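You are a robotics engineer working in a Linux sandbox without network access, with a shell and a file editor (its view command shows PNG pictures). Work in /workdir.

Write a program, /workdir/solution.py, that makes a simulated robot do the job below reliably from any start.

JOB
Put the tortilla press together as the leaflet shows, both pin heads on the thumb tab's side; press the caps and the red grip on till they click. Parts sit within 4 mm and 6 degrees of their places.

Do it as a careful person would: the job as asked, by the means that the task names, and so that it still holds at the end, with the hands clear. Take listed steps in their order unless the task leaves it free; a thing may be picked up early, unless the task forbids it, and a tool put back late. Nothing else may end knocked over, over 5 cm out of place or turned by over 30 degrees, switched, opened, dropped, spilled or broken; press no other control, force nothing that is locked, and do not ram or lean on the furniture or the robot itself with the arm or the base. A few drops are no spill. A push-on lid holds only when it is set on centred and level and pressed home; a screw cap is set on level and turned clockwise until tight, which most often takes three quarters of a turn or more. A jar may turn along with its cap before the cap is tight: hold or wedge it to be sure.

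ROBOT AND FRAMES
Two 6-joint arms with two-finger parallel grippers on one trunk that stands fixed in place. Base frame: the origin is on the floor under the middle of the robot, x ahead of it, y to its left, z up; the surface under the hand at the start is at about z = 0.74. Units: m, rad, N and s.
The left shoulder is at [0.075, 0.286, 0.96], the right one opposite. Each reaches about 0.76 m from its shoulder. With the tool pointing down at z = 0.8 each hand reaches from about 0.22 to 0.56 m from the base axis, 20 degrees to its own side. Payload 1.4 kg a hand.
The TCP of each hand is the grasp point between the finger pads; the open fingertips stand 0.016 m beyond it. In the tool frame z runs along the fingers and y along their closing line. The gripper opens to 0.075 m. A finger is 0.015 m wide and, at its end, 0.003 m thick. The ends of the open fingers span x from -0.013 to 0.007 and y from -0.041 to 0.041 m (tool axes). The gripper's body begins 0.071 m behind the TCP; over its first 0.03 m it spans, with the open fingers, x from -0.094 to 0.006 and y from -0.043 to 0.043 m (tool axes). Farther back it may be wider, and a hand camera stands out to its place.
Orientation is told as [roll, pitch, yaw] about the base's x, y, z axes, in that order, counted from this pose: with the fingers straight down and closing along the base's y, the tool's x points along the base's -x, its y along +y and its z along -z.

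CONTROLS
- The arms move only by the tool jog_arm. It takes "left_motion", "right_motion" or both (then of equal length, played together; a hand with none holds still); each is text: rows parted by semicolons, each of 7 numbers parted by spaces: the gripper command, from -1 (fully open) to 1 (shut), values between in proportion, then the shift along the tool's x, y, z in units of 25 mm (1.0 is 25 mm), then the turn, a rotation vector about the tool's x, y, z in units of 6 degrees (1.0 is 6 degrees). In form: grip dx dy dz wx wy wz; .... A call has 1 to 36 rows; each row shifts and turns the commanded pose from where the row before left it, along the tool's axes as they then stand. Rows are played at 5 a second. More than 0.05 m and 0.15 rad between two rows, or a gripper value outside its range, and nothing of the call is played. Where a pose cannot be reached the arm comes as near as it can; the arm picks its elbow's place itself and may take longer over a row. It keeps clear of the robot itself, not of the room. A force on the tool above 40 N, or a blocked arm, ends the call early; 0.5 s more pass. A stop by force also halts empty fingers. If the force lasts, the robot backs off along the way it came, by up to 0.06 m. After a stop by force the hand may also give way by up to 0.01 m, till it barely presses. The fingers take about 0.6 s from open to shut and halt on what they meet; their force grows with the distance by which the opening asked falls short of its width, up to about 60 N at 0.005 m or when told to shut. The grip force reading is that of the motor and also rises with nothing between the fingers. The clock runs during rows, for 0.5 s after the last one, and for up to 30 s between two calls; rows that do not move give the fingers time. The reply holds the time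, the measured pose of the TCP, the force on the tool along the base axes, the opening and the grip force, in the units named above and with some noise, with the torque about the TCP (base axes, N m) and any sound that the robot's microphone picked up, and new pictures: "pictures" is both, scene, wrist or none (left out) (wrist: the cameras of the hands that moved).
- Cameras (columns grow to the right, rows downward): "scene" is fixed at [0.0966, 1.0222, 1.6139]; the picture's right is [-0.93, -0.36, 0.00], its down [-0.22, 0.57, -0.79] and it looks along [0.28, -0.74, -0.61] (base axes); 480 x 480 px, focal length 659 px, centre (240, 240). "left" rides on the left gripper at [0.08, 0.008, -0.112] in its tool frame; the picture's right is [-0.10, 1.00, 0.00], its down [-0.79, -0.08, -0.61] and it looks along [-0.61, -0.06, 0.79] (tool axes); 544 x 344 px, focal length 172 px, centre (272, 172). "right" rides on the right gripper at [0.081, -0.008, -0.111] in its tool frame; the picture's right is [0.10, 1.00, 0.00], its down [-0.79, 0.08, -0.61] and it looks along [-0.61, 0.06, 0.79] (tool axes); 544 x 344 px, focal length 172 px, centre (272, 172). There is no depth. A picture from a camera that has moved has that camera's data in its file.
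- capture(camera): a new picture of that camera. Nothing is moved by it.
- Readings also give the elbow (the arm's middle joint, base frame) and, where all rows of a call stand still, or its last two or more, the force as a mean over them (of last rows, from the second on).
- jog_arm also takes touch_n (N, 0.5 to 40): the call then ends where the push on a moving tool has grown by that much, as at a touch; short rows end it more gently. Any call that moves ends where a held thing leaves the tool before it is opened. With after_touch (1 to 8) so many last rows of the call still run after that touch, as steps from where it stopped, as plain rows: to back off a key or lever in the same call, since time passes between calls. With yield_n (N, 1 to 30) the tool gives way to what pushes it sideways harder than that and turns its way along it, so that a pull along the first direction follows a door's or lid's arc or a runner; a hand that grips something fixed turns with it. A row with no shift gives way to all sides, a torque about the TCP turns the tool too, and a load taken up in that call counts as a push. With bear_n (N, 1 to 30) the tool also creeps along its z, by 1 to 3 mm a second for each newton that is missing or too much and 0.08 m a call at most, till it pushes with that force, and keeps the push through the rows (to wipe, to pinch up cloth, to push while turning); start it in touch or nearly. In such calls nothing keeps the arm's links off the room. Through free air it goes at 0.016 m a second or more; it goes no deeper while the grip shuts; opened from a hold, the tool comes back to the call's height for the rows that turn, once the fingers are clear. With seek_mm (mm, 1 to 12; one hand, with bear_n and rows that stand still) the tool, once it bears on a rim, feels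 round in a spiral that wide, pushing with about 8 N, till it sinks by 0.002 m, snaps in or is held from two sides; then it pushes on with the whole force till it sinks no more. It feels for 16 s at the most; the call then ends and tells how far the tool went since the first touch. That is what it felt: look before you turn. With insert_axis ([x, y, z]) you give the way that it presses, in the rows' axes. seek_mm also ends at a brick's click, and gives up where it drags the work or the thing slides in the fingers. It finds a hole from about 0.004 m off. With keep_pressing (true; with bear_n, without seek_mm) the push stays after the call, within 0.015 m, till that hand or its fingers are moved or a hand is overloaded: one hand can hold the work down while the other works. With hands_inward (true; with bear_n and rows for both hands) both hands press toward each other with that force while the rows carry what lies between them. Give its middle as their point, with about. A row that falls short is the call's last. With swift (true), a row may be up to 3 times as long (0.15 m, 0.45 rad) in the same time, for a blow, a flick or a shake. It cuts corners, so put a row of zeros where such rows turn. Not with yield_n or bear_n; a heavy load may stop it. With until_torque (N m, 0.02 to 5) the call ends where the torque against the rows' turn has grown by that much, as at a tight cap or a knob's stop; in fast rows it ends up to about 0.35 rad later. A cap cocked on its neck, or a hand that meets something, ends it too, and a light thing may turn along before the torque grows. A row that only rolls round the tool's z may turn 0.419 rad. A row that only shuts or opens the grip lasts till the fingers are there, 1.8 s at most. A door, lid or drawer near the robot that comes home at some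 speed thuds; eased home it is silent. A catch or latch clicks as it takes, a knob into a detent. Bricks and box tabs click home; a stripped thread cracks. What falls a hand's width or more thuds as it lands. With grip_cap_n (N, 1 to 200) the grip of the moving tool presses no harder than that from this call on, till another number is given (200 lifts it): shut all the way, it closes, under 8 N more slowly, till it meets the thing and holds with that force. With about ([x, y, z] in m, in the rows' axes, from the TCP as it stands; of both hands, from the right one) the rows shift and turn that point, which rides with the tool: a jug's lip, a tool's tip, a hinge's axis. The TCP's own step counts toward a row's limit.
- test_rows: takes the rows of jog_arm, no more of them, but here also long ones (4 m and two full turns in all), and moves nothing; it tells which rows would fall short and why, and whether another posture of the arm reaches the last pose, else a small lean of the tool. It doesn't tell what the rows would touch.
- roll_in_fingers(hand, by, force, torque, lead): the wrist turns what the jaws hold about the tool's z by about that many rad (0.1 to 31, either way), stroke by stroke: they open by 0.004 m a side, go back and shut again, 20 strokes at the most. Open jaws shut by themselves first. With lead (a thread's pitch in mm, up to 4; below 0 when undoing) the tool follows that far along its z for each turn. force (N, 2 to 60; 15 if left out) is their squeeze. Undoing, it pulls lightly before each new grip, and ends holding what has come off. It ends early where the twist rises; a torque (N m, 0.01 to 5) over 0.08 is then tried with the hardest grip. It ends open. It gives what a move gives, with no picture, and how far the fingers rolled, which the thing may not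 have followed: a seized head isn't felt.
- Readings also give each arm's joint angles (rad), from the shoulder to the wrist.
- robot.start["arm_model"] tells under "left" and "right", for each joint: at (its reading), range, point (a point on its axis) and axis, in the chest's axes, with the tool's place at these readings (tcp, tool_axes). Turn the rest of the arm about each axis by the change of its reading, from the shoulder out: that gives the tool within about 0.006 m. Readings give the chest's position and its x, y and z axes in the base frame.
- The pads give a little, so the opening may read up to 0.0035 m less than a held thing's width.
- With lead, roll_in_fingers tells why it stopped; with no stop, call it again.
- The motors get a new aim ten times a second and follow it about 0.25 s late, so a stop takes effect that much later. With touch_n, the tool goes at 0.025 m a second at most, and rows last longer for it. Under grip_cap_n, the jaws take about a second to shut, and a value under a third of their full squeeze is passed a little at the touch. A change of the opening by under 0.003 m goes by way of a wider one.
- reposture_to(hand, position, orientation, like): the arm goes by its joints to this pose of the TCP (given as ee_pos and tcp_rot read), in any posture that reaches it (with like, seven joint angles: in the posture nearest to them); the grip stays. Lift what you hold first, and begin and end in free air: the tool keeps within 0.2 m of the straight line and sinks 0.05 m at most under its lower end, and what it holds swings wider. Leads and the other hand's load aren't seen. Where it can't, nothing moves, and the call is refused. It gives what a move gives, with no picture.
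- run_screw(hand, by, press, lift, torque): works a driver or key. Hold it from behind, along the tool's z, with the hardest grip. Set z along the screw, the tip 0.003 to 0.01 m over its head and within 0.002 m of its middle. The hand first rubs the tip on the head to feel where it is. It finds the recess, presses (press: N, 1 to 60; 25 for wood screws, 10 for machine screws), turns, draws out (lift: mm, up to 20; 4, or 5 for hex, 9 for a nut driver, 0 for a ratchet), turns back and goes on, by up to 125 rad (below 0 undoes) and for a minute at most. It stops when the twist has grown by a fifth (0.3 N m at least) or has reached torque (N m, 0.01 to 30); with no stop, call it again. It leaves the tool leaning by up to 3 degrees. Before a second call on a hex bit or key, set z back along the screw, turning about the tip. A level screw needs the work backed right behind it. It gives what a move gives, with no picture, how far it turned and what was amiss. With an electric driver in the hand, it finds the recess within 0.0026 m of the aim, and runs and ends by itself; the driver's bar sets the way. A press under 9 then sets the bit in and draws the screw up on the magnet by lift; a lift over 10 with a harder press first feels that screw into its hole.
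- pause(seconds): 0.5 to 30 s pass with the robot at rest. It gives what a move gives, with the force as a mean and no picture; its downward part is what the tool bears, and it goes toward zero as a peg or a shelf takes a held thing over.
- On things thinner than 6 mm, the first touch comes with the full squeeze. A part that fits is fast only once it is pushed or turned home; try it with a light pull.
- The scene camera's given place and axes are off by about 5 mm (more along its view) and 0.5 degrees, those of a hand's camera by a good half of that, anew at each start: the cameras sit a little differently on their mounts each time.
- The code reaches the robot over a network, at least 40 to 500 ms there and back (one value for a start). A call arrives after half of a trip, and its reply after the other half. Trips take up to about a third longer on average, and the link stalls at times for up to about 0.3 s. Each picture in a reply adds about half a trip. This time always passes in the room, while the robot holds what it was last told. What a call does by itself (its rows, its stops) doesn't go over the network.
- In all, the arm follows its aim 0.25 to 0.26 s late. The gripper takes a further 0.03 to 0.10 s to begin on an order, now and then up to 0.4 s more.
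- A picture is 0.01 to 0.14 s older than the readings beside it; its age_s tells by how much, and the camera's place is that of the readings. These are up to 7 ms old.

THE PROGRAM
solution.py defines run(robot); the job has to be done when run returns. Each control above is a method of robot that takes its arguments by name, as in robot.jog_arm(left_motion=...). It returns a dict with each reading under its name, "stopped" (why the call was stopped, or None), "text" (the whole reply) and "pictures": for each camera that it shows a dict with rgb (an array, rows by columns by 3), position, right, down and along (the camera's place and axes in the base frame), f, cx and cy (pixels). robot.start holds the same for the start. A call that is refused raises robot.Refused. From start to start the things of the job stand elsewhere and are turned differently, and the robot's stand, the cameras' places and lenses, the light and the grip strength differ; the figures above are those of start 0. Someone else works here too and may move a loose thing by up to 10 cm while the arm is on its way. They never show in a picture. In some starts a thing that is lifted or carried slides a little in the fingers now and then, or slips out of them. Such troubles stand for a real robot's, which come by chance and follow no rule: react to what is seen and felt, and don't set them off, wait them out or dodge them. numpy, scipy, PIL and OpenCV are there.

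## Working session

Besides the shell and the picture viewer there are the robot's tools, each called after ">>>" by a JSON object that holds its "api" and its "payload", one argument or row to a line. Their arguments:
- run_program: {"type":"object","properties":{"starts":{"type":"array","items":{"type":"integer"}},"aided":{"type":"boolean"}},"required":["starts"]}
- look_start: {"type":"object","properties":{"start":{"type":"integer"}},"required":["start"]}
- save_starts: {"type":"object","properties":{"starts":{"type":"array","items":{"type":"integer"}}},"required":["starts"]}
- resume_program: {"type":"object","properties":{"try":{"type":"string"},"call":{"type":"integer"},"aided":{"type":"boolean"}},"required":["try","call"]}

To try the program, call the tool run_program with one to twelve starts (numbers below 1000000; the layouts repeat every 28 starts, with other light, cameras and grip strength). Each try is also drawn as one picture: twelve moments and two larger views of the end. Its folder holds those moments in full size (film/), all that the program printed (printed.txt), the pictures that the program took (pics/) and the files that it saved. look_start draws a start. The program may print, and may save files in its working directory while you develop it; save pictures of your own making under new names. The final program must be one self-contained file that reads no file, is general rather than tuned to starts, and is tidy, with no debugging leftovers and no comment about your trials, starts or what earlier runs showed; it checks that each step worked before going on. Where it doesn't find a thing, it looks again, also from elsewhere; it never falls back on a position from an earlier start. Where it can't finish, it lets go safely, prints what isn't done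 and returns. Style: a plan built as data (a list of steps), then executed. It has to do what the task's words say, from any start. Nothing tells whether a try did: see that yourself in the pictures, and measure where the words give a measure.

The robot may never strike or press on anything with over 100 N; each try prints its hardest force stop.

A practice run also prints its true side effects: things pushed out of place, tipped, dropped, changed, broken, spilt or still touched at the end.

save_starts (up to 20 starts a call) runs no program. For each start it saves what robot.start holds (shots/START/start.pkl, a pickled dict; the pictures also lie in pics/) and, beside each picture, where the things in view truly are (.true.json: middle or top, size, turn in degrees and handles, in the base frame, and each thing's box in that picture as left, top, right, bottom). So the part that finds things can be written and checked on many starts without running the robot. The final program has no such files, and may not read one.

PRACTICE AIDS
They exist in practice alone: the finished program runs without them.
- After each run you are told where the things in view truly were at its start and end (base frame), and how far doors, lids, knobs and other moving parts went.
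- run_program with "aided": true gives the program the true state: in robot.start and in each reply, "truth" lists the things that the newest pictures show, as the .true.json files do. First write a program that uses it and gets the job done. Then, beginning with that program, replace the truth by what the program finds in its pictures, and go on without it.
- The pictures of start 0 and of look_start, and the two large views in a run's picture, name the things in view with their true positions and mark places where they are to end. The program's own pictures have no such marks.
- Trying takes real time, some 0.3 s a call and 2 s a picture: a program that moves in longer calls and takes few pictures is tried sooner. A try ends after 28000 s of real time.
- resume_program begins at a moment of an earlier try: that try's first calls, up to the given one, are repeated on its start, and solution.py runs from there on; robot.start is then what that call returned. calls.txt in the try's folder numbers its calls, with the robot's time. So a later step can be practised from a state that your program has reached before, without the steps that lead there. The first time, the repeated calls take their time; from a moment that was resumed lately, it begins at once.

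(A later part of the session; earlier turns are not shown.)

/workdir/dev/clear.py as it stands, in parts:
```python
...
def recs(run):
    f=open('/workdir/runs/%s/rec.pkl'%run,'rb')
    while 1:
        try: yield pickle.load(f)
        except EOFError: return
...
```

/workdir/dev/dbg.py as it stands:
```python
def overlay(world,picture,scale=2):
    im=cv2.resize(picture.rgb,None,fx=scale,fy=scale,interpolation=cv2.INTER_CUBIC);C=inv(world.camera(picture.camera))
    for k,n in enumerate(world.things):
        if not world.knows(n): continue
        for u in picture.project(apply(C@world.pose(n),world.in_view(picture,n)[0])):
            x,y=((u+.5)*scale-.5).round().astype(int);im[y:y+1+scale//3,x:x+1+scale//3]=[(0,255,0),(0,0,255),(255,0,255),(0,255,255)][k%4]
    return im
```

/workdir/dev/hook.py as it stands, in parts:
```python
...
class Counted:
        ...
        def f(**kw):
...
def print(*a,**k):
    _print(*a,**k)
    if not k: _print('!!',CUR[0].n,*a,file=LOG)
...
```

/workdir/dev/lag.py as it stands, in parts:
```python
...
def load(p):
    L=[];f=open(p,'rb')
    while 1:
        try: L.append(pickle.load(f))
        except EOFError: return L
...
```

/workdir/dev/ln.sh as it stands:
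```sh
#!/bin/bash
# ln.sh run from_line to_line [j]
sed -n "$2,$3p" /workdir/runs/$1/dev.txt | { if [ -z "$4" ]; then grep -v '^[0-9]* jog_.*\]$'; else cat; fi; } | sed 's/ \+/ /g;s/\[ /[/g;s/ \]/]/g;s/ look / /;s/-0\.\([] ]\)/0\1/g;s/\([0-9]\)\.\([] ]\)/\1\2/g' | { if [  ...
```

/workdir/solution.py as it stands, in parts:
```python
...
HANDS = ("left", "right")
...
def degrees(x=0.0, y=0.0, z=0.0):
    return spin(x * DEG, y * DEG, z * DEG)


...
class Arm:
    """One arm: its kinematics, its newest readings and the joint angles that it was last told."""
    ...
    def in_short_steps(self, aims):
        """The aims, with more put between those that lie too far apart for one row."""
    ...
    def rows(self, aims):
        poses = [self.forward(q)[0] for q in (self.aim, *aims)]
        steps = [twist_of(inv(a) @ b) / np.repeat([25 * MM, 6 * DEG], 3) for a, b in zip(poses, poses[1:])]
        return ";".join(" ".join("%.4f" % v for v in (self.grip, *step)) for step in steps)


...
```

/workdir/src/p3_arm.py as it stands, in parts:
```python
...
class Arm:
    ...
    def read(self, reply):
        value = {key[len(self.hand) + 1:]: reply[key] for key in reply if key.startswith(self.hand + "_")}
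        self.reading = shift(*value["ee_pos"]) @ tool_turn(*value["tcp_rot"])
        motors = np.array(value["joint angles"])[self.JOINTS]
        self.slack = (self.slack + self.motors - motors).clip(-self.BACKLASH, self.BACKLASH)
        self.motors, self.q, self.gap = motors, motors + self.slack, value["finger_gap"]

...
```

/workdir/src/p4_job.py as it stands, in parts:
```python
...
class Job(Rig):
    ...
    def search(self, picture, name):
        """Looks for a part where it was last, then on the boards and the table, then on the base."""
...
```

```bash
cd /workdir && dev/ln.sh 037_start600018 255 480 j
```

```text
> steer left 3.5
243 jog_ l p[382.5 66.7 812.9] gap 36.0 F[0.4, -0.1, 1.5]
 244 l1.5/0.2 far cap 0.97 ~[-80.9 9.9 6.3] [0 0 -1.7] x1
 trim 1 calls 4.1 -> 2.0 [0.6, -0.4, 2.1]
 246 l0.5/0.0 far cap 0.98 ~[-80.9 9.8 6.3] [0 0 -1.6] x1
< steer 1.2
> steer left 1.7
247 jog_ l p[379.4 63.9 788.8] gap 36.0 F[0.4, 2.3, 5.6]
 248 l0.3/0.1 far cap 0.97 ~[-80.9 9.9 6.3] [0 0 -1.7] x1
< steer 1.6
249 jog_ l p[377.4 62.2 788.6] gap 16.4 F[-0.1, 2.6, 4.2]
250 jog_ l p[378.1 62.8 789.2] gap 16.4 F[0.7, 0.5, 1.6]
251 jog_ l p[376 64.2 844.6] gap 16.4 F[0.4, 0.2, -2.4]
 252 l0.0/0.0 far cap 0.98 H[-9.1 -0.2 21] [-147.5 0 90] x1
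253 jog_ l p[460.8 99.3 805.4] gap 16.4 F[0.7, -0.3, 2.2]
 254 l3.5/0.6 far cap 0.97 ~[1.5 35.2 24.5] [-0.2 -0.7 0.5] H[-9 -0.2 20.7] [-148 0 90] | B 0.70 367.4 10.9 3.4 x1
255 jog_ r p[299.4 -429 930] gap 4.9 F[-1.2, 0.2, -0.7]
256 jog_ r p[468.2 -68 803.9] gap 4.9 F[1.2, 1.3, 2.0]
 257 r3.0/0.8 far pin 0.85 ~[0 0.2 0.1] [0 0 0] | B 0.77 367.4 11.2 3.4 x1
258 jog_ r p[465.4 -50.3 775.7] gap 4.9 F[0.7, -0.2, 3.0]
 259 r1.0/0.2 base 0.84 [367.4 11.2 740.3] [0 0 3.4] x1
> push_pin far pin
> steer right 1.6
260 jog_ r p[462.8 -44.8 774.7] gap 4.9 F[-4.4, -2.3, 1.5]
 262 l0.8/0.4 r0.6/0.1 base 0.74/0.86 [367.4 11.2 740.3] [0 0 3.4] x1
< steer 1.5
> feed right -0.5
263 jog_ r p[461.5 -40.9 773] gap 4.9 F[-4.7, -2.4, 1.1]
264 jog_ r p[463.5 -39 774.5] gap 4.9 F[-4.9, -2.8, 1.3]
 266 l0.2/0.1 r0.6/0.2 base 0.74/0.85 [367.3 11.2 740.3] [0 0 3.4] x1
267 jog_ r p[464.4 -38.4 775] gap 4.9 F[-2.2, -1.1, 1.1]
268 jog_ r p[463.4 -37.2 775.1] gap 4.9 F[-4.8, -4.0, 1.4]
 270 l0.1/0.0 r0.4/0.1 base 0.73/0.85 [367.3 11.1 740.3] [0 0 3.4] x1
 272 l0.0/0.0 r0.1/0.0 base 0.74/0.85 [367.5 11.2 740.3] [0 0 3.4] x1
273 jog_ r p[462.6 -36.9 775.3] gap 4.9 F[-4.7, -4.5, 0.3]
> press_on far cap
 274 l0.1/0.0 far cap 0.98 ~[-0.8 36.4 20.9] [0.2 0 0.6] H[-9 -0.3 20.6] [-148.1 0 90] | B 0.74 367.5 11.2 3.4 x1
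> steer left 1.8
275 jog_ l p[460 81.5 782.8] gap 16.4 F[-4.6, 1.9, 1.6]
 276 l0.4/0.2 far cap 0.83 ~[-0.1 19.1 1.2] [-0.5 0 -0.1] H[-8.9 -0.3 20.3] [-148.4 0 90] | B 0.79 367.5 11.2 3.4 x1
< steer 1.6
> enter left 9
277 jog_ l p[458.9 79.5 781.5] gap 16.4 F[-5.7, 2.3, 0.6]
278 jog_ l p[462.1 78 780.5] gap 16.4 F[-5.9, 2.5, 0.7]
 279 l0.5/0.1 far cap 0.98 ~[1.8 15.7 -1.5] [-0.1 0 0] H[-8.9 -0.3 20.3] [-148.5 0 90] | B 0.79 367.5 11.2 3.4 x1
280 jog_ l p[461.1 76 781.5] gap 16.4 F[3.9, 0.3, -1.2]
281 jog_ l p[461.8 74.8 781.6] gap 16.4 F[-5.0, 3.1, 1.1]
 282 l0.5/0.1 far cap 0.85 ~[1 12.4 -0.8] [-0.1 0 0] H[-8.8 -0.4 20.1] [-148.7 0 90] | B 0.78 367.5 11.2 3.4 x1
283 jog_ l p[463.6 73.3 784.2] gap 16.4 F[1.5, -0.1, -1.7]
284 jog_ l p[462.1 71.5 783.5] gap 16.4 F[-2.6, 1.8, 1.1]
 285 l0.6/0.0 far cap 0.97 ~[1.5 9.8 1.4] [0 -0.1 0] H[-8.8 -0.4 20] [-148.9 0 90] | B 0.76 367.5 11.2 3.4 x1
286 jog_ l p[461.9 67.5 784] gap 16.4 F[-0.4, 1.0, 2.5]
287 jog_ l p[460.5 65.5 781] gap 16.4 F[-5.9, 4.6, 0.7]
 288 l0.5/0.1 far cap 0.96 ~[-0.3 4.3 -1.3] [-0.3 0.2 0.1] H[-8.8 -0.4 19.9] [-149.1 0 90] | B 0.76 367.4 11.2 3.4 x1
> feed left 2.5
289 jog_ l p[460.8 65 782.5] gap 16.4 F[-1.1, 1.3, 0.0]
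290 jog_ l p[461.9 66.4 781.8] gap 16.4 F[-6.5, 1.7, 0.9]
 291 l0.8/0.1 far cap 0.97 ~[-0.2 3.5 -1] [0.2 0 -0.1] H[-8.7 -0.4 19.8] [-149.2 0 90] | B 0.76 367.5 11.2 3.4 x1
292 jog_ l p[461.2 64.1 783] gap 16.4 F[-0.9, 1.2, -1.3]
 293 l0.4/0.1 far cap 0.98 ~[-0.2 3.1 -0.5] [0.1 0.1 0] H[-8.7 -0.4 19.8] [-149.3 0 90] | B 0.75 367.5 11.2 3.4 x1
294 jog_ r p[461.1 -36.2 774.6] gap 4.9 F[-1.4, -5.7, -0.3]
295 jog_ l p[461.2 62.7 783.4] gap 16.4 F[-2.3, 2.4, -1.6]
296 jog_ r p[461.2 -35.4 774.6] gap 4.9 F[-3.8, -7.6, 1.2]
297 jog_ l p[460.9 61.3 783.5] gap 16.4 F[-3.0, 3.5, -3.0]
298 jog_ r p[460 -32.9 775.5] gap 4.8 F[-4.6, -7.8, 0.0]
299 jog_ l p[460.5 59.8 783.9] gap 16.4 F[-1.8, 5.2, -2.2]
300 jog_ r p[459.2 -31.5 775.6] gap 4.9 F[-5.8, -8.8, 1.5]
301 jog_ l p[460.4 59.4 784.1] gap 16.4 F[-3.3, 7.2, -3.7]
302 jog_ r p[459.3 -30.8 775.8] gap 4.8 F[-2.7, -9.5, 0.3]
303 jog_ l p[460.6 59.2 784] gap 16.4 F[-2.1, 8.1, -2.4]
304 jog_ r p[459.1 -30.4 776] gap 4.8 F[-0.2, -11.3, 0.9]
305 jog_ l p[460.5 58.8 784.2] gap 16.4 F[-3.3, 9.5, -4.6]
306 jog_ r p[458.9 -29.9 776.1] gap 4.8 F[-1.3, -12.6, 0.0]
307 jog_ l p[460.6 58.2 784.5] gap 16.4 F[-2.5, 9.7, -3.2]
308 jog_ r p[458.9 -29.4 776.3] gap 4.8 F[-3.7, -14.1, 0.4]
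309 jog_ l p[460.6 58 784.6] gap 16.4 F[0.4, 9.9, -2.9]
310 jog_ r p[458.7 -29.3 776.4] gap 4.8 F[-3.2, -14.6, -0.4]
311 jog_ l p[460.6 58 784.6] gap 16.4 F[0.1, 10.8, -2.2]
312 jog_ r p[458.7 -29.3 776.4] gap 4.8 F[-3.3, -14.4, 0.3]
313 jog_ l p[460.6 58 784.6] gap 16.4 F[-0.8, 9.9, -3.2]
314 jog_ r p[458.6 -29.3 776.4] gap 4.8 F[-2.7, -14.7, 0.0]
315 jog_ l p[460.6 58 784.6] gap 16.4 F[-0.5, 10.9, -3.1]
316 jog_ l p[460.5 60.2 784] gap 16.4 F[-0.6, 6.7, -1.7]
317 jog_ r p[459 -31.4 775.9] gap 4.9 F[1.3, -7.6, 0.5]
318 jog_ l p[460.7 62.9 783.2] gap 16.4 F[2.0, 0.2, -1.8]
319 jog_ r p[459.4 -33.1 775.1] gap 4.9 F[-0.4, -2.0, 0.0]
320 jog_ l p[462 73.5 780.5] gap 16.4 F[4.2, -3.0, 1.2]
321 jog_ r p[464.6 -46.1 770.6] gap 4.9 F[3.1, 2.3, -0.6]
322 jog_ l p[457.7 99 774.4] gap 16.4 F[4.8, -1.6, -0.8]
 323 l0.5/0.1 far cap 0.99 ~[-1.4 30.9 -10.1] [4.3 1.3 1.5] H[-8.7 -0.4 19.8] [-149.3 0 90] | B 0.78 367.2 14.2 4.9 x1
!! 323 press the far cap on: the far cap does not click
> recover
324 jog_ r p[465.4 -51.2 768.8] gap 4.9 F[1.0, 1.2, -0.8]
325 jog_ l p[458.6 106 773.1] gap 16.4 F[2.8, -1.7, -1.4]
326 jog_ r p[468.1 -58.8 767] gap 4.9 F[3.5, 2.3, -0.4]
327 jog_ l p[459.6 117.6 770.6] gap 16.4 F[3.7, -2.1, -1.5]
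328 jog_ r p[471.3 -72.9 762.8] gap 4.9 F[2.1, 1.4, -0.6]
329 jog_ l p[457.2 141.9 765.1] gap 16.4 F[3.1, -1.8, -0.6]
> withdraw left
330 jog_ l p[454.4 168.4 769] gap 16.4 F[4.6, -2.4, -1.1]
331 jog_ l p[454.4 175.5 874.7] gap 16.4 F[-1.1, 0.8, -2.7]
> withdraw right
332 jog_ r p[470.2 -99.4 758.7] gap 4.9 F[4.8, 2.1, -2.3]
333 jog_ r p[472.8 -101.5 878] gap 4.9 F[-0.4, -0.8, -2.6]
===== 4 press the far cap on
334 jog_ l p[458 123.2 800.2] gap 16.4 F[0.3, -0.9, 2.4]
 335 l1.9/0.2 far cap 0.85 ~[2.9 55.5 18.4] [3.8 0 1.2] H[-8.7 -0.4 19.7] [-149.3 0 90] | B 0.76 367.4 14.2 4.9 x1
336 jog_ r p[472.7 -101.1 879.1] gap 4.9 F[0.3, -0.8, -1.8]
337 jog_ r p[469.7 -69.3 802.3] gap 4.9 F[1.2, -0.3, 2.0]
 338 r1.5/0.1 far pin 0.85 ~[0 0.4 0] [0 0 0] | B 0.76 367.3 13.9 4.8 x2
339 jog_ r p[468.1 -58.8 770.3] gap 4.9 F[-1.3, -0.9, 1.7]
 340 r1.0/0.1 base 0.86 [367.3 13.9 740.3] [0 0 4.8] x1
> push_pin far pin
> steer right 1.6
341 jog_ r p[467.3 -54.5 768] gap 4.9 F[-3.8, -2.1, 2.0]
 343 l0.7/0.1 r0.4/0.3 base 0.78/0.86 [367.3 13.9 740.3] [0 0 4.8] x1
 trim 7 calls 17.3 -> 15.6 [3.5, 0.8, -0.1]
 352 l0.6/0.1 r0.5/0.1 base 0.76/0.87 [367.3 13.9 740.3] [0 0 4.8] x1
 trim 7 calls 15.3 -> 15.7 [-0.9, -0.2, -1.3]
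 361 l0.2/0.0 r0.4/0.1 base 0.76/0.87 [367.3 13.9 740.3] [0 0 4.8] x1
< steer 15.1
> feed right -0.5
362 jog_ r p[466.1 -60 765.5] gap 4.9 F[5.9, 2.7, -2.0]
363 jog_ r p[469.2 -66.2 770.1] gap 4.9 F[3.3, 1.5, -2.3]
 365 l0.0/0.0 r0.8/0.1 base 0.78/0.86 [367.3 13.8 740.3] [0 0 4.8] x1
366 jog_ r p[464.6 -65 770.1] gap 4.9 F[3.9, 1.0, -1.9]
367 jog_ r p[470.4 -59.3 772.9] gap 4.9 F[-3.9, -1.1, -0.3]
 369 l0.2/0.0 r0.8/0.1 base 0.77/0.85 [367.4 13.8 740.3] [0 0 4.8] x1
370 jog_ r p[468 -58.9 772.7] gap 4.9 F[-0.2, 0.1, 0.3]
371 jog_ r p[466.6 -57.7 772.6] gap 4.9 F[-4.8, -2.0, 1.0]
 373 l0.1/0.0 r0.8/0.1 base 0.76/0.85 [367.3 13.8 740.3] [0 0 4.8] x1
374 jog_ r p[459.4 -46.5 774.7] gap 4.9 F[0.0, -0.9, 1.5]
 376 l0.0/0.0 r0.6/0.1 base 0.75/0.86 [367.2 13.8 740.3] [0 0 4.8] x1
377 jog_ r p[463.7 -45.8 772.9] gap 4.9 F[-3.7, -1.8, 2.0]
 379 l0.2/0.0 r0.4/0.1 base 0.76/0.86 [367.3 13.9 740.3] [0 0 4.8] x1
380 jog_ r p[462.1 -40.7 774.7] gap 4.9 F[-6.5, -2.9, 1.3]
 382 l0.4/0.0 r0.1/0.1 base 0.76/0.86 [367.2 13.8 740.3] [0 0 4.8] x1
383 jog_ r p[464.1 -41.9 771.7] gap 4.9 F[-4.2, -2.0, 1.2]
 385 l0.1/0.0 r0.6/0.1 base 0.77/0.86 [367.1 13.8 740.3] [0 0 4.8] x1
386 jog_ r p[464 -36.7 774.6] gap 4.9 F[-3.7, -1.8, 1.3]
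 388 l0.0/0.0 r0.4/0.1 base 0.76/0.86 [367.1 13.7 740.3] [0 0 4.7] x1
389 jog_ r p[465.9 -39.6 773.2] gap 4.9 F[-6.7, -2.3, 0.2]
 391 l0.1/0.0 r0.3/0.1 base 0.76/0.85 [367.1 13.4 740.3] [0 0 4.7] x1
392 jog_ r p[464.7 -36.6 774.4] gap 4.9 F[-3.0, -1.6, 1.2]
 394 l0.0/0.0 r0.1/0.1 base 0.77/0.85 [367.2 13.4 740.3] [0 0 4.7] x1
395 jog_ r p[464 -36.9 774.3] gap 4.9 F[-4.7, -2.5, 1.3]
 397 l0.1/0.0 r0.0/0.1 base 0.76/0.85 [367.1 13.3 740.3] [0 0 4.7] x1
398 jog_ r p[464.6 -35.8 774.4] gap 4.9 F[-4.4, -1.2, 1.4]
 400 l0.0/0.0 r0.4/0.1 base 0.76/0.85 [367.1 13.3 740.3] [0 0 4.7] x1
401 jog_ r p[458.7 -32.9 774.7] gap 4.9 F[-0.5, -2.2, 0.6]
 403 l0.0/0.0 r0.9/0.1 base 0.77/0.84 [367 13.3 740.3] [0 0 4.7] x1
 405 l0.1/0.0 r0.1/0.0 base 0.77/0.85 [367 13.4 740.3] [0 0 4.7] x1
406 jog_ r p[456.6 -32.2 774.1] gap 4.9 F[-0.2, -4.5, 1.9]
> press_on far cap
 407 l0.0/0.0 far cap 0.99 ~[-0.7 58.8 12.6] [4.2 0.7 1.3] H[-8.7 -0.4 19.9] [-149.1 0 90] | B 0.77 367 13.4 4.7 x1
> steer left 1.8
408 jog_ l p[459.2 107.4 780] gap 16.6 F[-4.2, 2.2, 1.5]
 409 l1.3/0.1 far cap 0.98 ~[3.5 41.6 -2.7] [3.8 -0.6 1.8] H[-8.7 -0.4 20] [-148.9 0 90] | B 0.78 367 13.4 4.7 x1
 trim 7 calls 22.2 -> 22.1 [0.4, -0.4, -1.8]
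 417 l0.9/0.2 far cap 0.99 ~[4.3 40.2 -8.3] [3.9 -0.2 1.7] H[-8.8 -0.4 20] [-148.8 0 90] | B 0.80 367 13.4 4.7 x1
 trim 7 calls 22.5 -> 19.6 [-2.4, 0.4, 0.5]
 425 l0.5/0.1 far cap 0.99 ~[6.7 38.6 -3.8] [3.7 -0.8 1.6] H[-8.8 -0.4 20.1] [-148.7 0 90] | B 0.78 367 13.4 4.7 x1
< steer 20.3
> enter left 9
426 jog_ l p[458 132.1 777.5] gap 16.6 F[4.6, -1.5, -1.8]
427 jog_ l p[455.7 156.9 781.7] gap 16.6 F[5.3, -1.4, -2.2]
 428 l1.0/0.3 far cap 0.98 ~[1.7 87.6 -1.3] [3.6 -0.5 2.8] H[-8.8 -0.4 20.1] [-148.6 0 90] | B 0.73 367 13.6 4.6 x2
429 jog_ l p[451.4 179 777.9] gap 16.6 F[1.9, -1.6, -0.6]
430 jog_ l p[454.3 198.5 791.2] gap 16.6 F[3.8, -0.9, -2.1]
 431 l1.2/0.2 far cap 0.97 H[-8.9 -0.4 20.2] [-148.4 0 90] | B 0.68 367 13.4 4.7 x2
432 jog_ l p[436.7 217.9 777.9] gap 16.6 F[1.3, -0.2, 1.6]
433 jog_ l p[439.6 234.8 780.7] gap 16.6 F[-4.4, -1.1, 0.2]
 434 l2.0/0.3 far cap 0.98 H[-8.8 -0.4 20.3] [-148.3 0 90] | B 0.69 366.8 13.4 4.8 x1
435 jog_ l p[436.4 248.5 781] gap 16.6 F[-4.8, -0.9, 0.3]
436 jog_ l p[445.4 160.6 774.5] gap 16.6 F[-5.5, 1.0, 1.5]
437 jog_ l p[454.9 105.4 769.5] gap 16.6 F[-4.5, 1.7, 1.7]
 438 l2.6/0.3 far cap 0.94 ~[-2 37.9 -13.7] [2.8 1.5 1] H[-8.9 -0.4 20.3] [-148.3 0 90] | B 0.79 366.9 13.3 4.9 x1
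439 jog_ l p[454.7 128.9 778.5] gap 16.6 F[5.3, -1.7, -1.8]
440 jog_ l p[458.7 153.5 783] gap 16.6 F[4.5, -2.0, -1.0]
 441 l1.0/0.1 far cap 0.98 ~[4.9 82.7 -0.7] [3.5 -0.7 2.9] H[-8.9 -0.4 20.3] [-148.3 0 90] | B 0.75 366.9 13.4 4.9 x1
442 jog_ l p[441.6 178 773] gap 16.6 F[4.2, -1.7, -2.0]
443 jog_ l p[451.5 198 791.8] gap 16.6 F[1.3, -1.5, -2.3]
 444 l1.3/0.1 far cap 0.98 H[-8.9 -0.4 20.3] [-148.2 0 90] | B 0.69 366.9 13.3 4.9 x2
445 jog_ l p[449.1 214.9 786.7] gap 16.6 F[0.2, -1.0, 1.7]
446 jog_ l p[444.6 229.5 786] gap 16.6 F[-3.9, -0.5, 1.0]
 447 l1.1/0.2 far cap 0.98 H[-8.8 -0.4 20.4] [-148.1 0 90] | B 0.69 366.9 13.2 4.9 x1
448 jog_ l p[447.4 242.3 786.5] gap 16.6 F[-0.4, -0.8, 1.0]
449 jog_ l p[446.6 152.2 774.2] gap 16.6 F[-5.4, 2.3, 1.7]
450 jog_ l p[451.7 105.2 768.3] gap 16.6 F[-5.6, 2.5, 1.3]
 451 l1.6/0.1 far cap 0.87 ~[-4.9 38.3 -14] [1.4 1.6 1.1] H[-8.8 -0.4 19.3] [-149.9 0 90] | B 0.78 367.4 12.8 5.1 x2
452 jog_ l p[452 129.4 776.2] gap 16.6 F[4.5, -2.4, -1.8]
453 jog_ l p[453.8 154.6 779.8] gap 16.6 F[4.4, -1.6, -1.5]
 454 l0.5/0.2 far cap 0.97 ~[0.1 85.2 -3.6] [4.7 -0.1 3] H[-8.8 -0.4 19.9] [-149 0 90] | B 0.73 367.4 13 5 x2
455 jog_ l p[446.6 178.4 776.4] gap 16.6 F[5.1, -1.9, -1.9]
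456 jog_ l p[445 199.7 775.9] gap 16.6 F[3.1, -1.4, -1.0]
 457 l1.5/0.2 far cap - H[-8.8 -0.4 19.9] [-149 0 90] | B 0.75 367.2 12.8 5.2 x1
458 jog_ l p[444.2 216.3 787.2] gap 16.6 F[5.8, -2.1, -1.7]
459 jog_ l p[441.1 230.5 783.7] gap 16.6 F[-2.7, -1.1, 1.9]
 460 l1.7/0.2 far cap 0.98 H[-8.8 -0.4 20.2] [-148.5 0 90] | B 0.70 367.3 12.6 5.2 x2
461 jog_ l p[440.5 242.4 783.5] gap 16.6 F[-3.0, -0.9, 1.2]
462 jog_ l p[446.5 153.1 774.2] gap 16.6 F[-5.2, 1.3, 1.7]
463 jog_ l p[455.3 104.8 769.2] gap 16.6 F[-4.7, 2.5, 1.0]
 464 l2.5/0.2 far cap 0.96 ~[-1 36.7 -13.6] [2.7 0.9 1] H[-8.9 -0.4 20.2] [-148.5 0 90] | B 0.80 367.4 12.5 5.2 x1
465 jog_ l p[458.2 127.4 778.2] gap 16.6 F[5.5, -2.1, -1.7]
466 jog_ l p[456.9 151.1 781.9] gap 16.6 F[4.7, -1.9, -1.8]
 467 l0.8/0.1 far cap 0.98 ~[3.1 80 -1.4] [3.5 -0.5 2.8] H[-8.9 -0.4 20.2] [-148.6 0 90] | B 0.76 367.4 12.7 5.2 x1
468 jog_ l p[450.5 173.8 775.2] gap 16.6 F[3.5, -1.4, -1.0]
469 jog_ l p[455.1 191.4 790.9] gap 16.6 F[4.8, -0.6, -1.3]
 470 l1.4/0.1 far cap 0.98 H[-8.9 -0.4 20.3] [-148.3 0 90] | B 0.72 367.4 12.5 5.2 x1
471 jog_ l p[433.1 209.4 775.3] gap 16.6 F[0.3, -1.0, 0.5]
472 jog_ l p[442.6 227.8 781.5] gap 16.6 F[-4.4, -0.6, 1.2]
 473 l0.8/0.2 far cap 0.98 H[-8.9 -0.4 20.4] [-148.2 0 90] | B 0.72 367.3 12.5 5.2 x1
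474 jog_ l p[445.9 240.3 782.1] gap 16.6 F[-0.3, -0.9, 1.0]
475 jog_ l p[445.1 150.9 774.2] gap 16.6 F[-4.9, 2.4, 2.2]
476 jog_ l p[449.6 107.1 769.6] gap 16.6 F[-5.2, 2.8, 2.3]
 477 l1.7/0.1 far cap 0.91 ~[-6.4 39.3 -13.3] [3.2 1.7 1.1] H[-8.9 -0.4 20.4] [-148.2 0 90] | B 0.81 367.3 12.4 5.2 x1
478 jog_ l p[450.5 130.9 778] gap 16.6 F[5.2, -1.5, -2.0]
479 jog_ l p[458.5 153.5 784.9] gap 16.6 F[4.8, -2.2, -2.4]
 480 l0.7/0.2 far cap 0.70 ~[5.6 81.9 1.5] [3.3 -1.2 2.5] H[-9 -0.4 20.4] [-148.3 0 90] | B 0.76 367.3 12.6 5.3 x3
481 jog_ l p[437.9 178.8 772] gap 16.6 F[3.3, -0.6, -1.2]
482 jog_ l p[448.6 199.9 790.7] gap 16.6 F[1.8, -1.3, -3.4]
 483 l1.4/0.3 far cap 0.99 H[-8.9 -0.4 20.4] [-148.1 0 90] | B 0.69 367.2 12.4 5.3 x2
484 jog_ l p[433.9 218 778.8] gap 16.6 F[1.1, -0.8, 0.7]
485 jog_ l p[435.4 234.7 780.3] gap 16.6 F[-4.2, -1.4, 0.9]
 486 l1.4/0.3 far cap 0.99 H[-8.9 -0.4 20.5] [-148 0 90] | B 0.69 367.1 12.4 5.3 x1
487 jog_ l p[431.8 247.9 780.9] gap 16.6 F[-4.2, -1.4, 0.5]
```

```bash
cd /workdir && cat > dev/press.py <<'E'
import sys,glob,re
for d in sorted(sum([glob.glob('/workdir/runs/%s_*'%r) for r in sys.argv[1:]],[])):
    try: L=open(d+'/dev.txt').read().split('\n')
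    except: continue
    for i,l in enumerate(L):
        if l.startswith('> press_on') and 'cap' in l:
            j=i+1
            while j<len(L) and not L[j].startswith(('> release','!!','=====')): j+=1
            seg=L[i:j]
            looks=[k for k,s in enumerate(seg) if ' look ' in s and '~' in s]
            # last look before the first right-hand jog
            r=[k for k,s in enumerate(seg) if re.match(r'\d+ jog_ r',s)]
            if not r: print(d[14:],l[11:],'no press',L[j][:60]);continue
            k0=max(k for k in looks if k<r[0])
            off=re.search(r'~\[([^]]*)\]',seg[k0]).group(1).split()
            def pos(s): return [float(v) for v in re.search(r'p\[([^]]*)\]',s).group(1).split()]
            def F(s): return [float(v) for v in re.search(r'F\[([^]]*)\]',s).group(1).split(',')]
            l0=[s for s in seg[:k0] if re.match(r'\d+ jog_ l',s)][-1]
            r0=[s for s in L[:i] if re.match(r'\d+ jog_ r',s)][-1]
            out=[];snap=''
            pl=pos(l0);pr=pos(r0)
            for s in seg[k0:]:
                m=re.match(r'\d+ jog_ ([lr])',s)
                if m:
                    p=pos(s);b=pl if m.group(1)=='l' else pr
                    out.append('%s%.1f(%.0f)'%(m.group(1),abs(p[1]-b[1]),abs(F(s)[1])))
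                    if 'heard' in s: out.append('SNAP');break
                elif 'heard' in s: out.append('SNAP');break
                if len(out)>=22: break
            print(d[14:],l[11:],' '.join(off),'|',' '.join(out))
E
python3 dev/press.py 031 032 033 034 035 037
```

```text
034_start11 far cap -1.1 2.7 -1.4 | r1.2(5) l3.4(0) r1.7(6) l6.6(1) r2.1(6) l7.5(3) r3.9(9) SNAP
034_start11 near cap -0.8 2.5 -0.7 | r0.4(3) l2.7(1) r0.8(5) l4.8(2) r1.0(5) l6.3(2) r1.6(6) l6.9(3) r2.1(7) l7.0(5) SNAP
034_start17 far cap -0.7 -0.5 0.5 | r0.6(4) l0.9(3) r1.5(6) l1.6(4) r2.9(7) SNAP
034_start24 far cap -0.5 2.9 -1.9 | r0.6(5) l2.7(1) r0.8(6) l6.7(1) r1.5(6) l6.8(2) SNAP
034_start24 near cap 0.2 1.7 -1.1 | r0.5(4) l1.3(1) r0.6(4) l2.4(1) r1.1(4) l2.9(4) r3.2(5) l3.3(3) r6.1(5) SNAP
037_start1012 far cap 0.6 -0.4 0.2 | r0.6(6) l2.3(3) r1.2(6) l4.0(4) r2.1(7) SNAP
037_start1012 near cap -0.8 5. -0.4 | r0.4(4) l0.6(5) r0.8(6) l1.1(6) r1.0(8) l1.2(7) r1.3(8) l1.7(8) r1.6(9) l1.9(8) r3.0(10) l2.3(10) r3.4(11) l2.6(12) r3.2(13) l2.9(12) r3.5(13) l3.2(13) r3.5(13) l3.2(12) r3.8(13) l3.2(12)
037_start1012 near cap no press !! 1107 press the near cap on: the near cap sticks 68 mm bef
037_start1012 near cap no press !! 1254 press the near cap on: the near cap sticks 78 mm bef
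037_start30014 far cap 0.2 2.7 0.3 | r0.8(5) l2.3(4) r1.3(6) l4.7(5) r2.0(6) l6.0(6) SNAP
037_start30014 near cap 0.2 1.9 -0.6 | r1.4(3) l1.1(1) r1.5(3) l2.4(1) r1.8(5) l3.0(2) r2.5(4) l2.2(3) SNAP
037_start40015 far cap 0.1 1.3 0. | r0.8(4) l1.9(1) r1.3(5) l5.1(3) r2.1(5) l7.0(4) SNAP
037_start40015 near cap -0.3 4.1 -0.3 | r0.7(3) l0.2(1) r1.1(4) l1.1(1) r1.9(7) l2.2(0) r3.1(6) l2.7(2) r6.3(6) l2.1(2) SNAP
037_start500016 far cap 0.6 2.5 -0.6 | r0.9(5) l3.5(3) r1.4(6) l4.3(4) r1.7(6) SNAP
037_start500016 near cap 2.2 4.5 -1.4 | r0.2(2) l0.3(4) r0.0(4) l0.7(5) r0.2(6) l1.5(5) r0.3(5) l1.8(6) r0.5(6) l2.2(8) r0.7(8) l2.7(9) r1.1(8) l3.2(10) r1.1(10) l3.7(10) r1.4(10) l3.9(12) r1.6(12) l4.3(13) r1.9(13) l1.1(2)
037_start600018 far cap -0.2 3.1 -0.5 | r0.7(6) l1.4(2) r1.5(8) l2.8(4) r4.0(8) l4.3(5) r5.4(9) l4.7(7) r6.1(10) l4.9(8) r6.5(11) l5.3(10) r7.0(13) l5.9(10) r7.5(14) l6.1(10) r7.6(15) l6.1(11) r7.6(14) l6.1(10) r7.6(15) l6.1(11)
037_start600018 far cap no press !! 487 press the far cap on: the far cap sticks 177 mm befor
037_start600018 far cap no press !! 652 press the far cap on: the far cap sticks 175 mm befor
```

```bash
cd /workdir && ls runs/037_start600018/ runs/037_start600018/pics | head -40; ls runs/037_start600018/ov | awk -F_ '$1>=262 && $1<=340'; cat dev/mont.py; grep -n '^29[0-9] \|^31[0-9] ' runs/037_start600018/calls.txt | cut -c1-200 | head
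```

```text
runs/037_start600018/:
calls.txt
dev.txt
film
film.png
ov
pics
printed.txt
rec.pkl
solution.py
state_1.pkl
state_2.pkl
state_3.pkl
state_4.pkl

runs/037_start600018/pics:
000_left.json
000_left.png
000_right.json
000_right.png
000_scene.json
000_scene.png
006_left.json
006_left.png
007_right.json
007_right.png
017_left.json
017_left.png
019_left.json
019_left.png
022_left.json
022_left.png
025_left.json
025_left.png
035_left.json
035_left.png
041_left.json
041_left.png
044_left.json
044_left.png
0262_left.jpg
0262_right.jpg
0266_left.jpg
0266_right.jpg
0270_left.jpg
0270_right.jpg
0272_left.jpg
0272_right.jpg
0274_left.jpg
0276_left.jpg
0279_left.jpg
0282_left.jpg
0285_left.jpg
0288_left.jpg
0291_left.jpg
0293_left.jpg
0323_left.jpg
0335_left.jpg
0338_right.jpg
0340_right.jpg
import sys
from PIL import Image, ImageDraw
def mont(files,out='/tmp/a.png',scale=2,cols=2,crop=None):
    ims=[]
    for f in files:
        im=Image.open(f).convert('RGB') if isinstance(f,str) else Image.fromarray(f)
        if crop: im=im.crop(crop)
        im=im.resize((int(im.width*scale),int(im.height*scale)),Image.BICUBIC)
        if isinstance(f,str): ImageDraw.Draw(im).text((3,3),f.split('/')[-1],fill=(255,255,0))
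        ims.append(im)
    w=max(i.width for i in ims);h=max(i.height for i in ims);cols=min(cols,len(ims))
    W=Image.new('RGB',(w*cols,h*((len(ims)+cols-1)//cols)))
    for i,im in enumerate(ims): W.paste(im,(w*(i%cols),h*(i//cols)))
    W.save(out)
if __name__=='__main__':
    a=sys.argv[1:]; crop=None
    if a[0].startswith('crop='): crop=tuple(map(int,a.pop(0)[5:].split(',')))
    mont(a[2:],scale=float(a[0]),cols=int(a[1]),crop=crop)
290:290 440.8 s jog_arm
291:291 441.0 s capture
292:292 443.1 s jog_arm
293:293 443.5 s capture
294:294 445.6 s jog_arm
295:295 447.4 s jog_arm
296:296 449.2 s jog_arm
297:297 451.1 s jog_arm
298:298 452.8 s jog_arm
299:299 454.6 s jog_arm
```

```bash
cd /workdir && P=runs/037_start600018/pics; ls $P | awk -F_ '$1>=262 && $1<=340' | grep png | tr '\n' ' '; python3 dev/mont.py crop=180,100,380,260 3.5 3 $P/271_left.png $P/282_left.png $P/285_left.png $P/288_left.png $P/293_left.png $P/323_left.png
```

```text
263_right.png 266_right.png 268_right.png 272_right.png 279_left.png 281_left.png 283_left.png 285_left.png 289_left.png 292_left.png 295_right.png 297_right.png 299_left.png 300_right.png 303_left.png 304_right.png 308_left.png 309_right.png 310_left.png 311_right.png 313_left.png 315_left.png 318_left.png 321_left.png 324_left.png 328_left.png 331_left.png 333_left.png Traceback (most recent call last):
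  File "/workdir/dev/mont.py", line 18, in <module>
    mont(a[2:],scale=float(a[0]),cols=int(a[1]),crop=crop)
    ~~~~^^^^^^^^^^^^^^^^^^^^^^^^^^^^^^^^^^^^^^^^^^^^^^^^^^
  File "/workdir/dev/mont.py", line 6, in mont
    im=Image.open(f).convert('RGB') if isinstance(f,str) else Image.fromarray(f)
       ~~~~~~~~~~^^^
    fp = builtins.open(filename, "rb")
FileNotFoundError: [Errno 2] No such file or directory: 'runs/037_start600018/pics/271_left.png'
```

View /tmp/a.png

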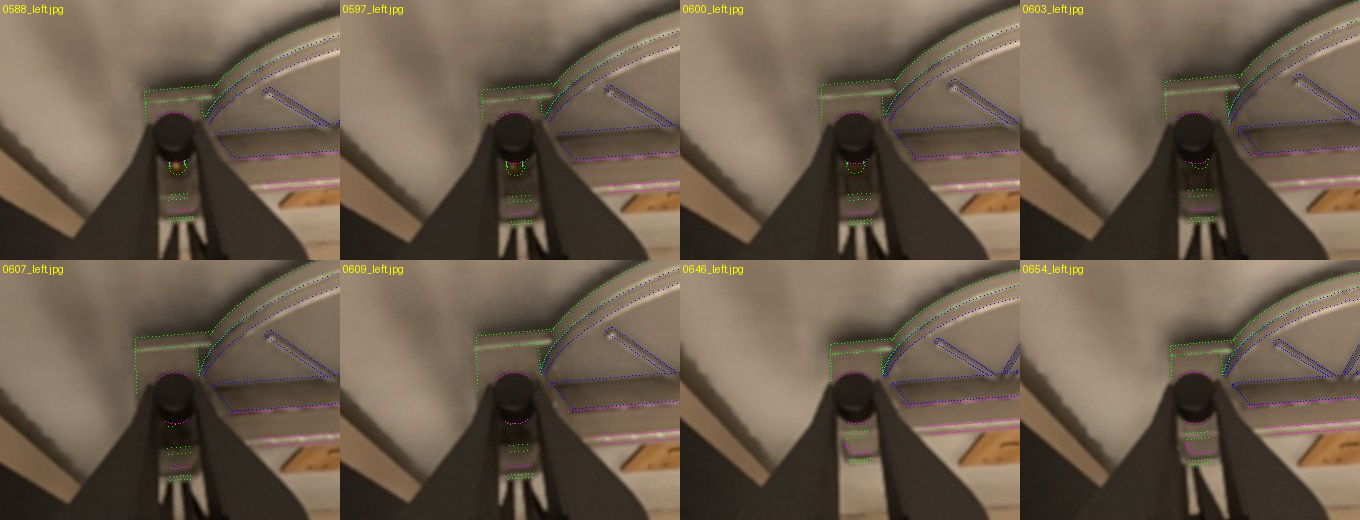

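```bash
cd /workdir && P=runs/037_start600018/ov; python3 dev/mont.py crop=190,100,360,260 2.6 3 $P/0272_left.jpg $P/0279_left.jpg $P/0285_left.jpg $P/0288_left.jpg $P/0293_left.jpg $P/0323_left.jpg  $P/0272_right.jpg $P/0266_right.jpg $P/0340_right.jpg
```

```text
(no output)
```

View /tmp/a.png

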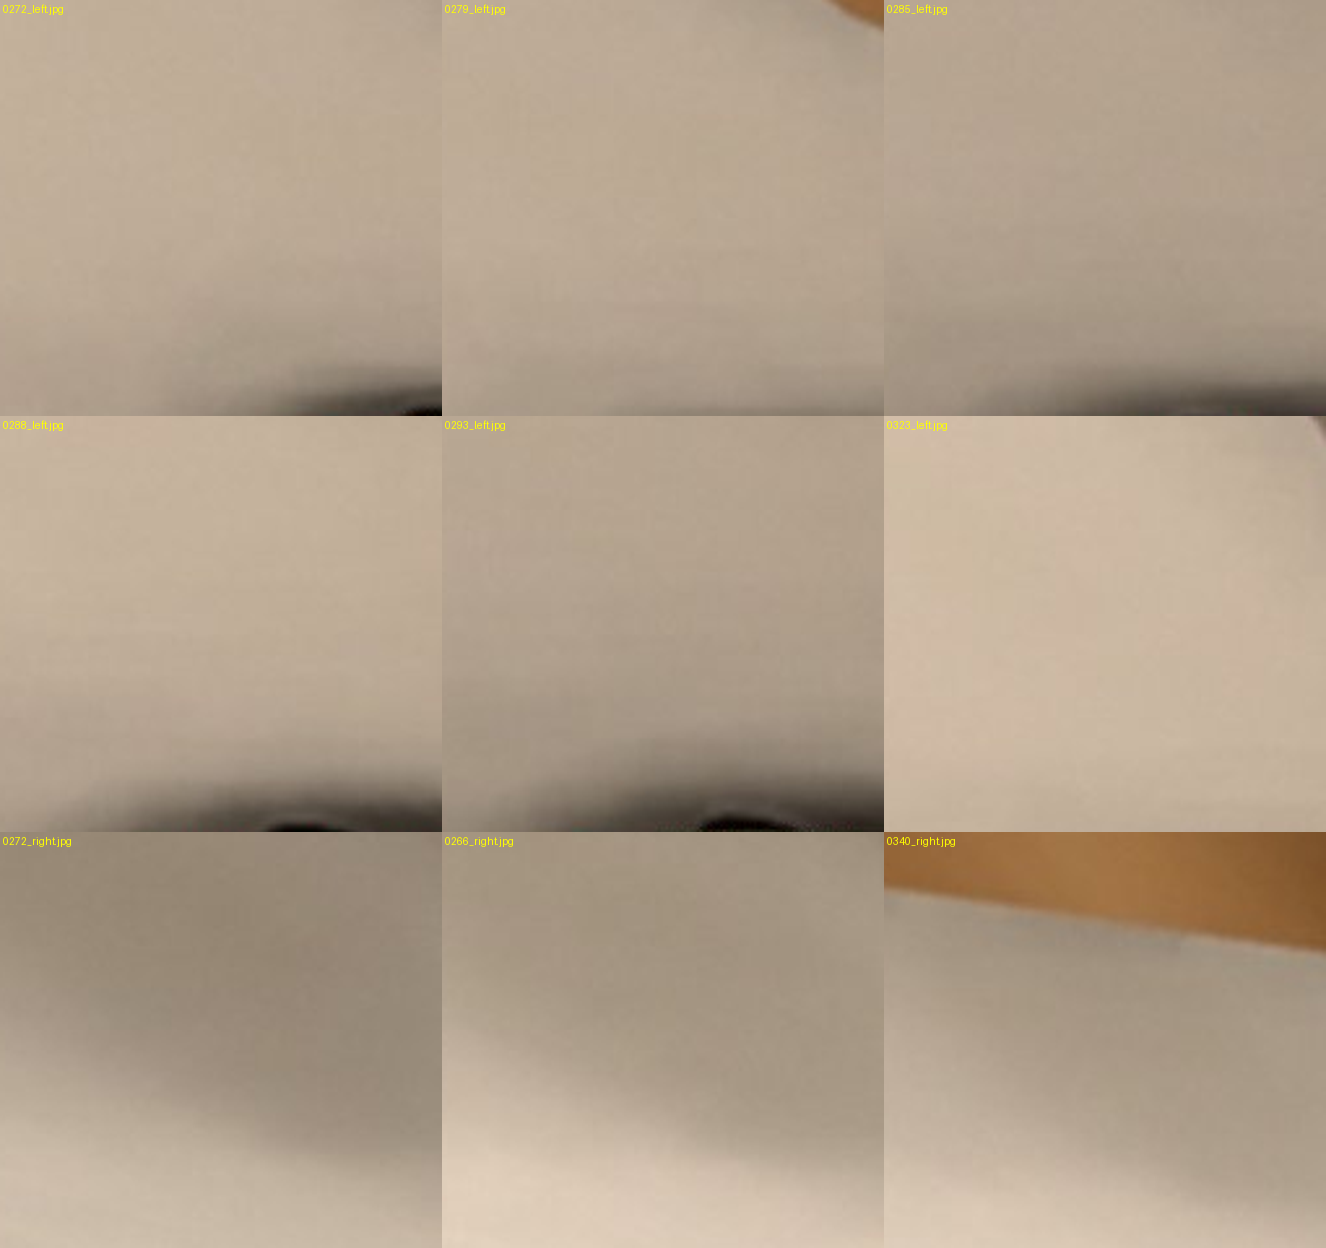

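```bash
cd /workdir && P=runs/037_start600018/ov; python3 dev/mont.py crop=400,230,700,560 1.5 3 $P/0272_left.jpg $P/0279_left.jpg $P/0285_left.jpg $P/0288_left.jpg $P/0293_left.jpg $P/0323_left.jpg  $P/0272_right.jpg $P/0266_right.jpg $P/0340_right.jpg
```

```text
(no output)
```

View /tmp/a.png

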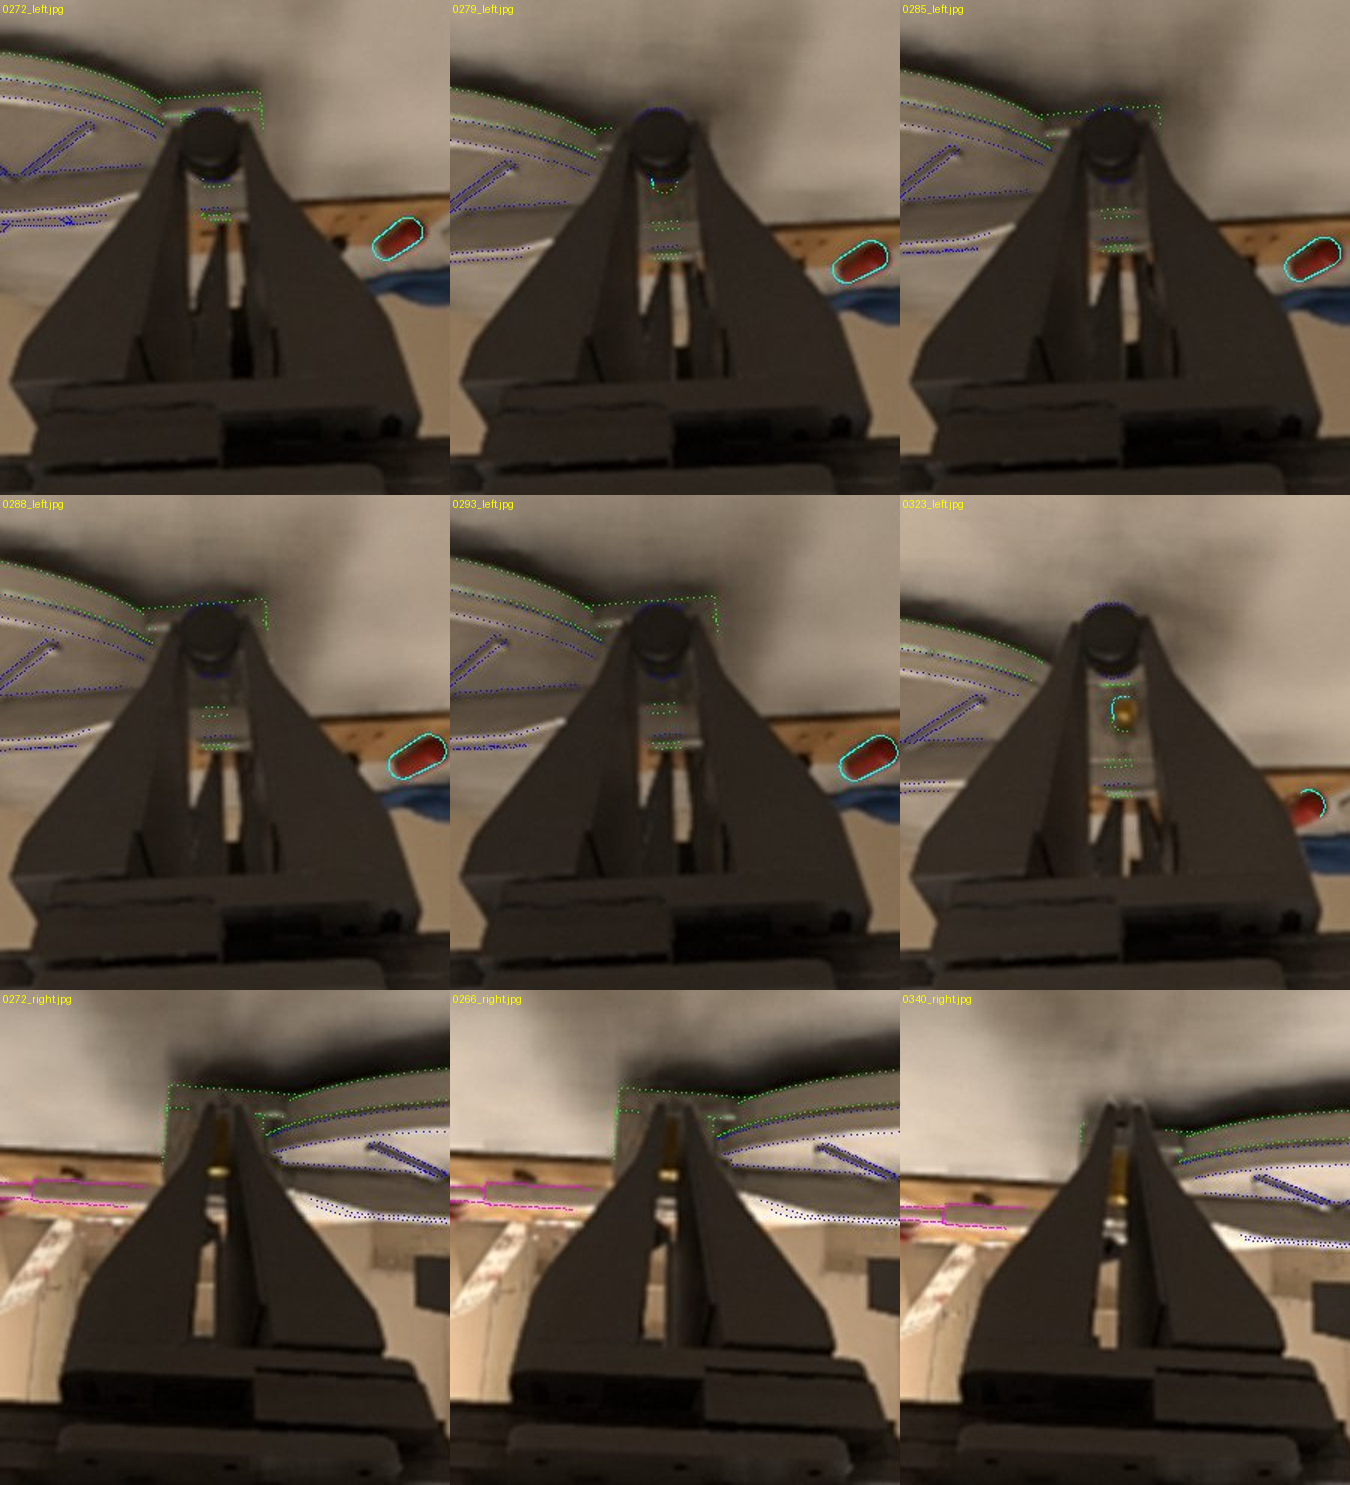

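```bash
cd /workdir && cat > dev/replay.py <<'E'
# usage: python3 dev/replay.py RUNDIR from to  -> solution.py that replays the plays of calls from+1..to and prints truth
import sys,glob
run,a,b=sys.argv[1],int(sys.argv[2]),int(sys.argv[3])
s=''.join(open(p).read() for p in sorted(glob.glob('/workdir/src/p[1-3]_*.py')))
s+='''
import pickle,glob
def run(robot):
    R='/workdir/runs/%s/';A,B=%d,%d
    d=pickle.load(open(sorted(glob.glob(R+'state_*.pkl'))[-1],'rb'))
    arms={h:Arm(d['start'],h) for h in HANDS}
    f=open(R+'rec.pkl','rb');recs=[]
    try:
        while 1: recs.append(pickle.load(f))
    except EOFError: pass
    def truth(o,tag):
        print(tag,'L',np.round(np.array(o['left_ee_pos'])*1000,1),np.round(np.degrees(o['left_tcp_rot']),1),'R',np.round(np.array(o['right_ee_pos'])*1000,1),np.round(np.degrees(o['right_tcp_rot']),1))
        for t in o.get('truth',[]):
            if any(k in str(t.get('name')) for k in ('cap','pin','base')): print('    ',{k:v for k,v in t.items() if k not in('box','size')})
    grips={'left':1.0,'right':1-8/75}
    o=robot.jog_arm(left_motion='1 0 0 0 0 0 0',pictures='both');truth(o,'start')
    for r in recs:
        if r[0]=='play' and A<r[1]<=B:
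            _,n,h,a0,q0,aims,q1,rd,gap=r
            arm=arms[h];arm.aim=a0;arm.grip=grips[h]
            o=robot.jog_arm(**{h+'_motion':arm.rows(arm.in_short_steps(list(aims)))},pictures='both' if h=='left' else 'none')
            print(n,h,'lead',np.round((aims[-1]-q1)*1000),[l for l in o['text'].split('\\n') if l and not l.startswith(('time_s','left_','right_','chest','truth'))][:3])
            if h=='left': truth(o,n)
'''%(run,a,b)
open('/workdir/solution.py','w').write(s)
E
python3 dev/replay.py 037_start600018 273 321; python3 - <<'E'
import json,glob
print(open(sorted(glob.glob('/workdir/shots/0/pics/*scene.true.json'))[0]).read()[:900])
E
```

```text
{"time_s": 0.0, "things": [{"name": "press base", "centre": [0.528, -0.013, 0.775], "size": [0.16, 0.228, 0.071], "yaw": -88.0, "tilt": 0, "foot_top_z": [0.74, 0.811], "box": [172, 210, 283, 264]}, {"name": "press lid", "centre": [0.519, 0.335, 0.769], "size": [0.166, 0.189, 0.026], "yaw": -81.0, "tilt": 0, "foot_top_z": [0.756, 0.782], "box": [100, 319, 210, 390]}, {"name": "press lever", "centre": [0.529, 0.212, 0.767], "size": [0.041, 0.022, 0.207], "yaw": -81.0, "tilt": 90, "foot_top_z": [0.756, 0.778], "box": [129, 291, 238, 321]}, {"name": "brass pin", "centre": [0.442, -0.211, 0.757], "size": [0.018, 0.018, 0.087], "yaw": -179.0, "tilt": 90, "foot_top_z": [0.748, 0.766], "box": [287, 186, 302, 208]}, {"name": "brass pin", "centre": [0.497, -0.21, 0.757], "size": [0.018, 0.018, 0.087], "yaw": -179.0, "tilt": 90, "foot_top_z": [0.748, 0.766], "box": [264, 180, 280, 204]}, {"name": "
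```

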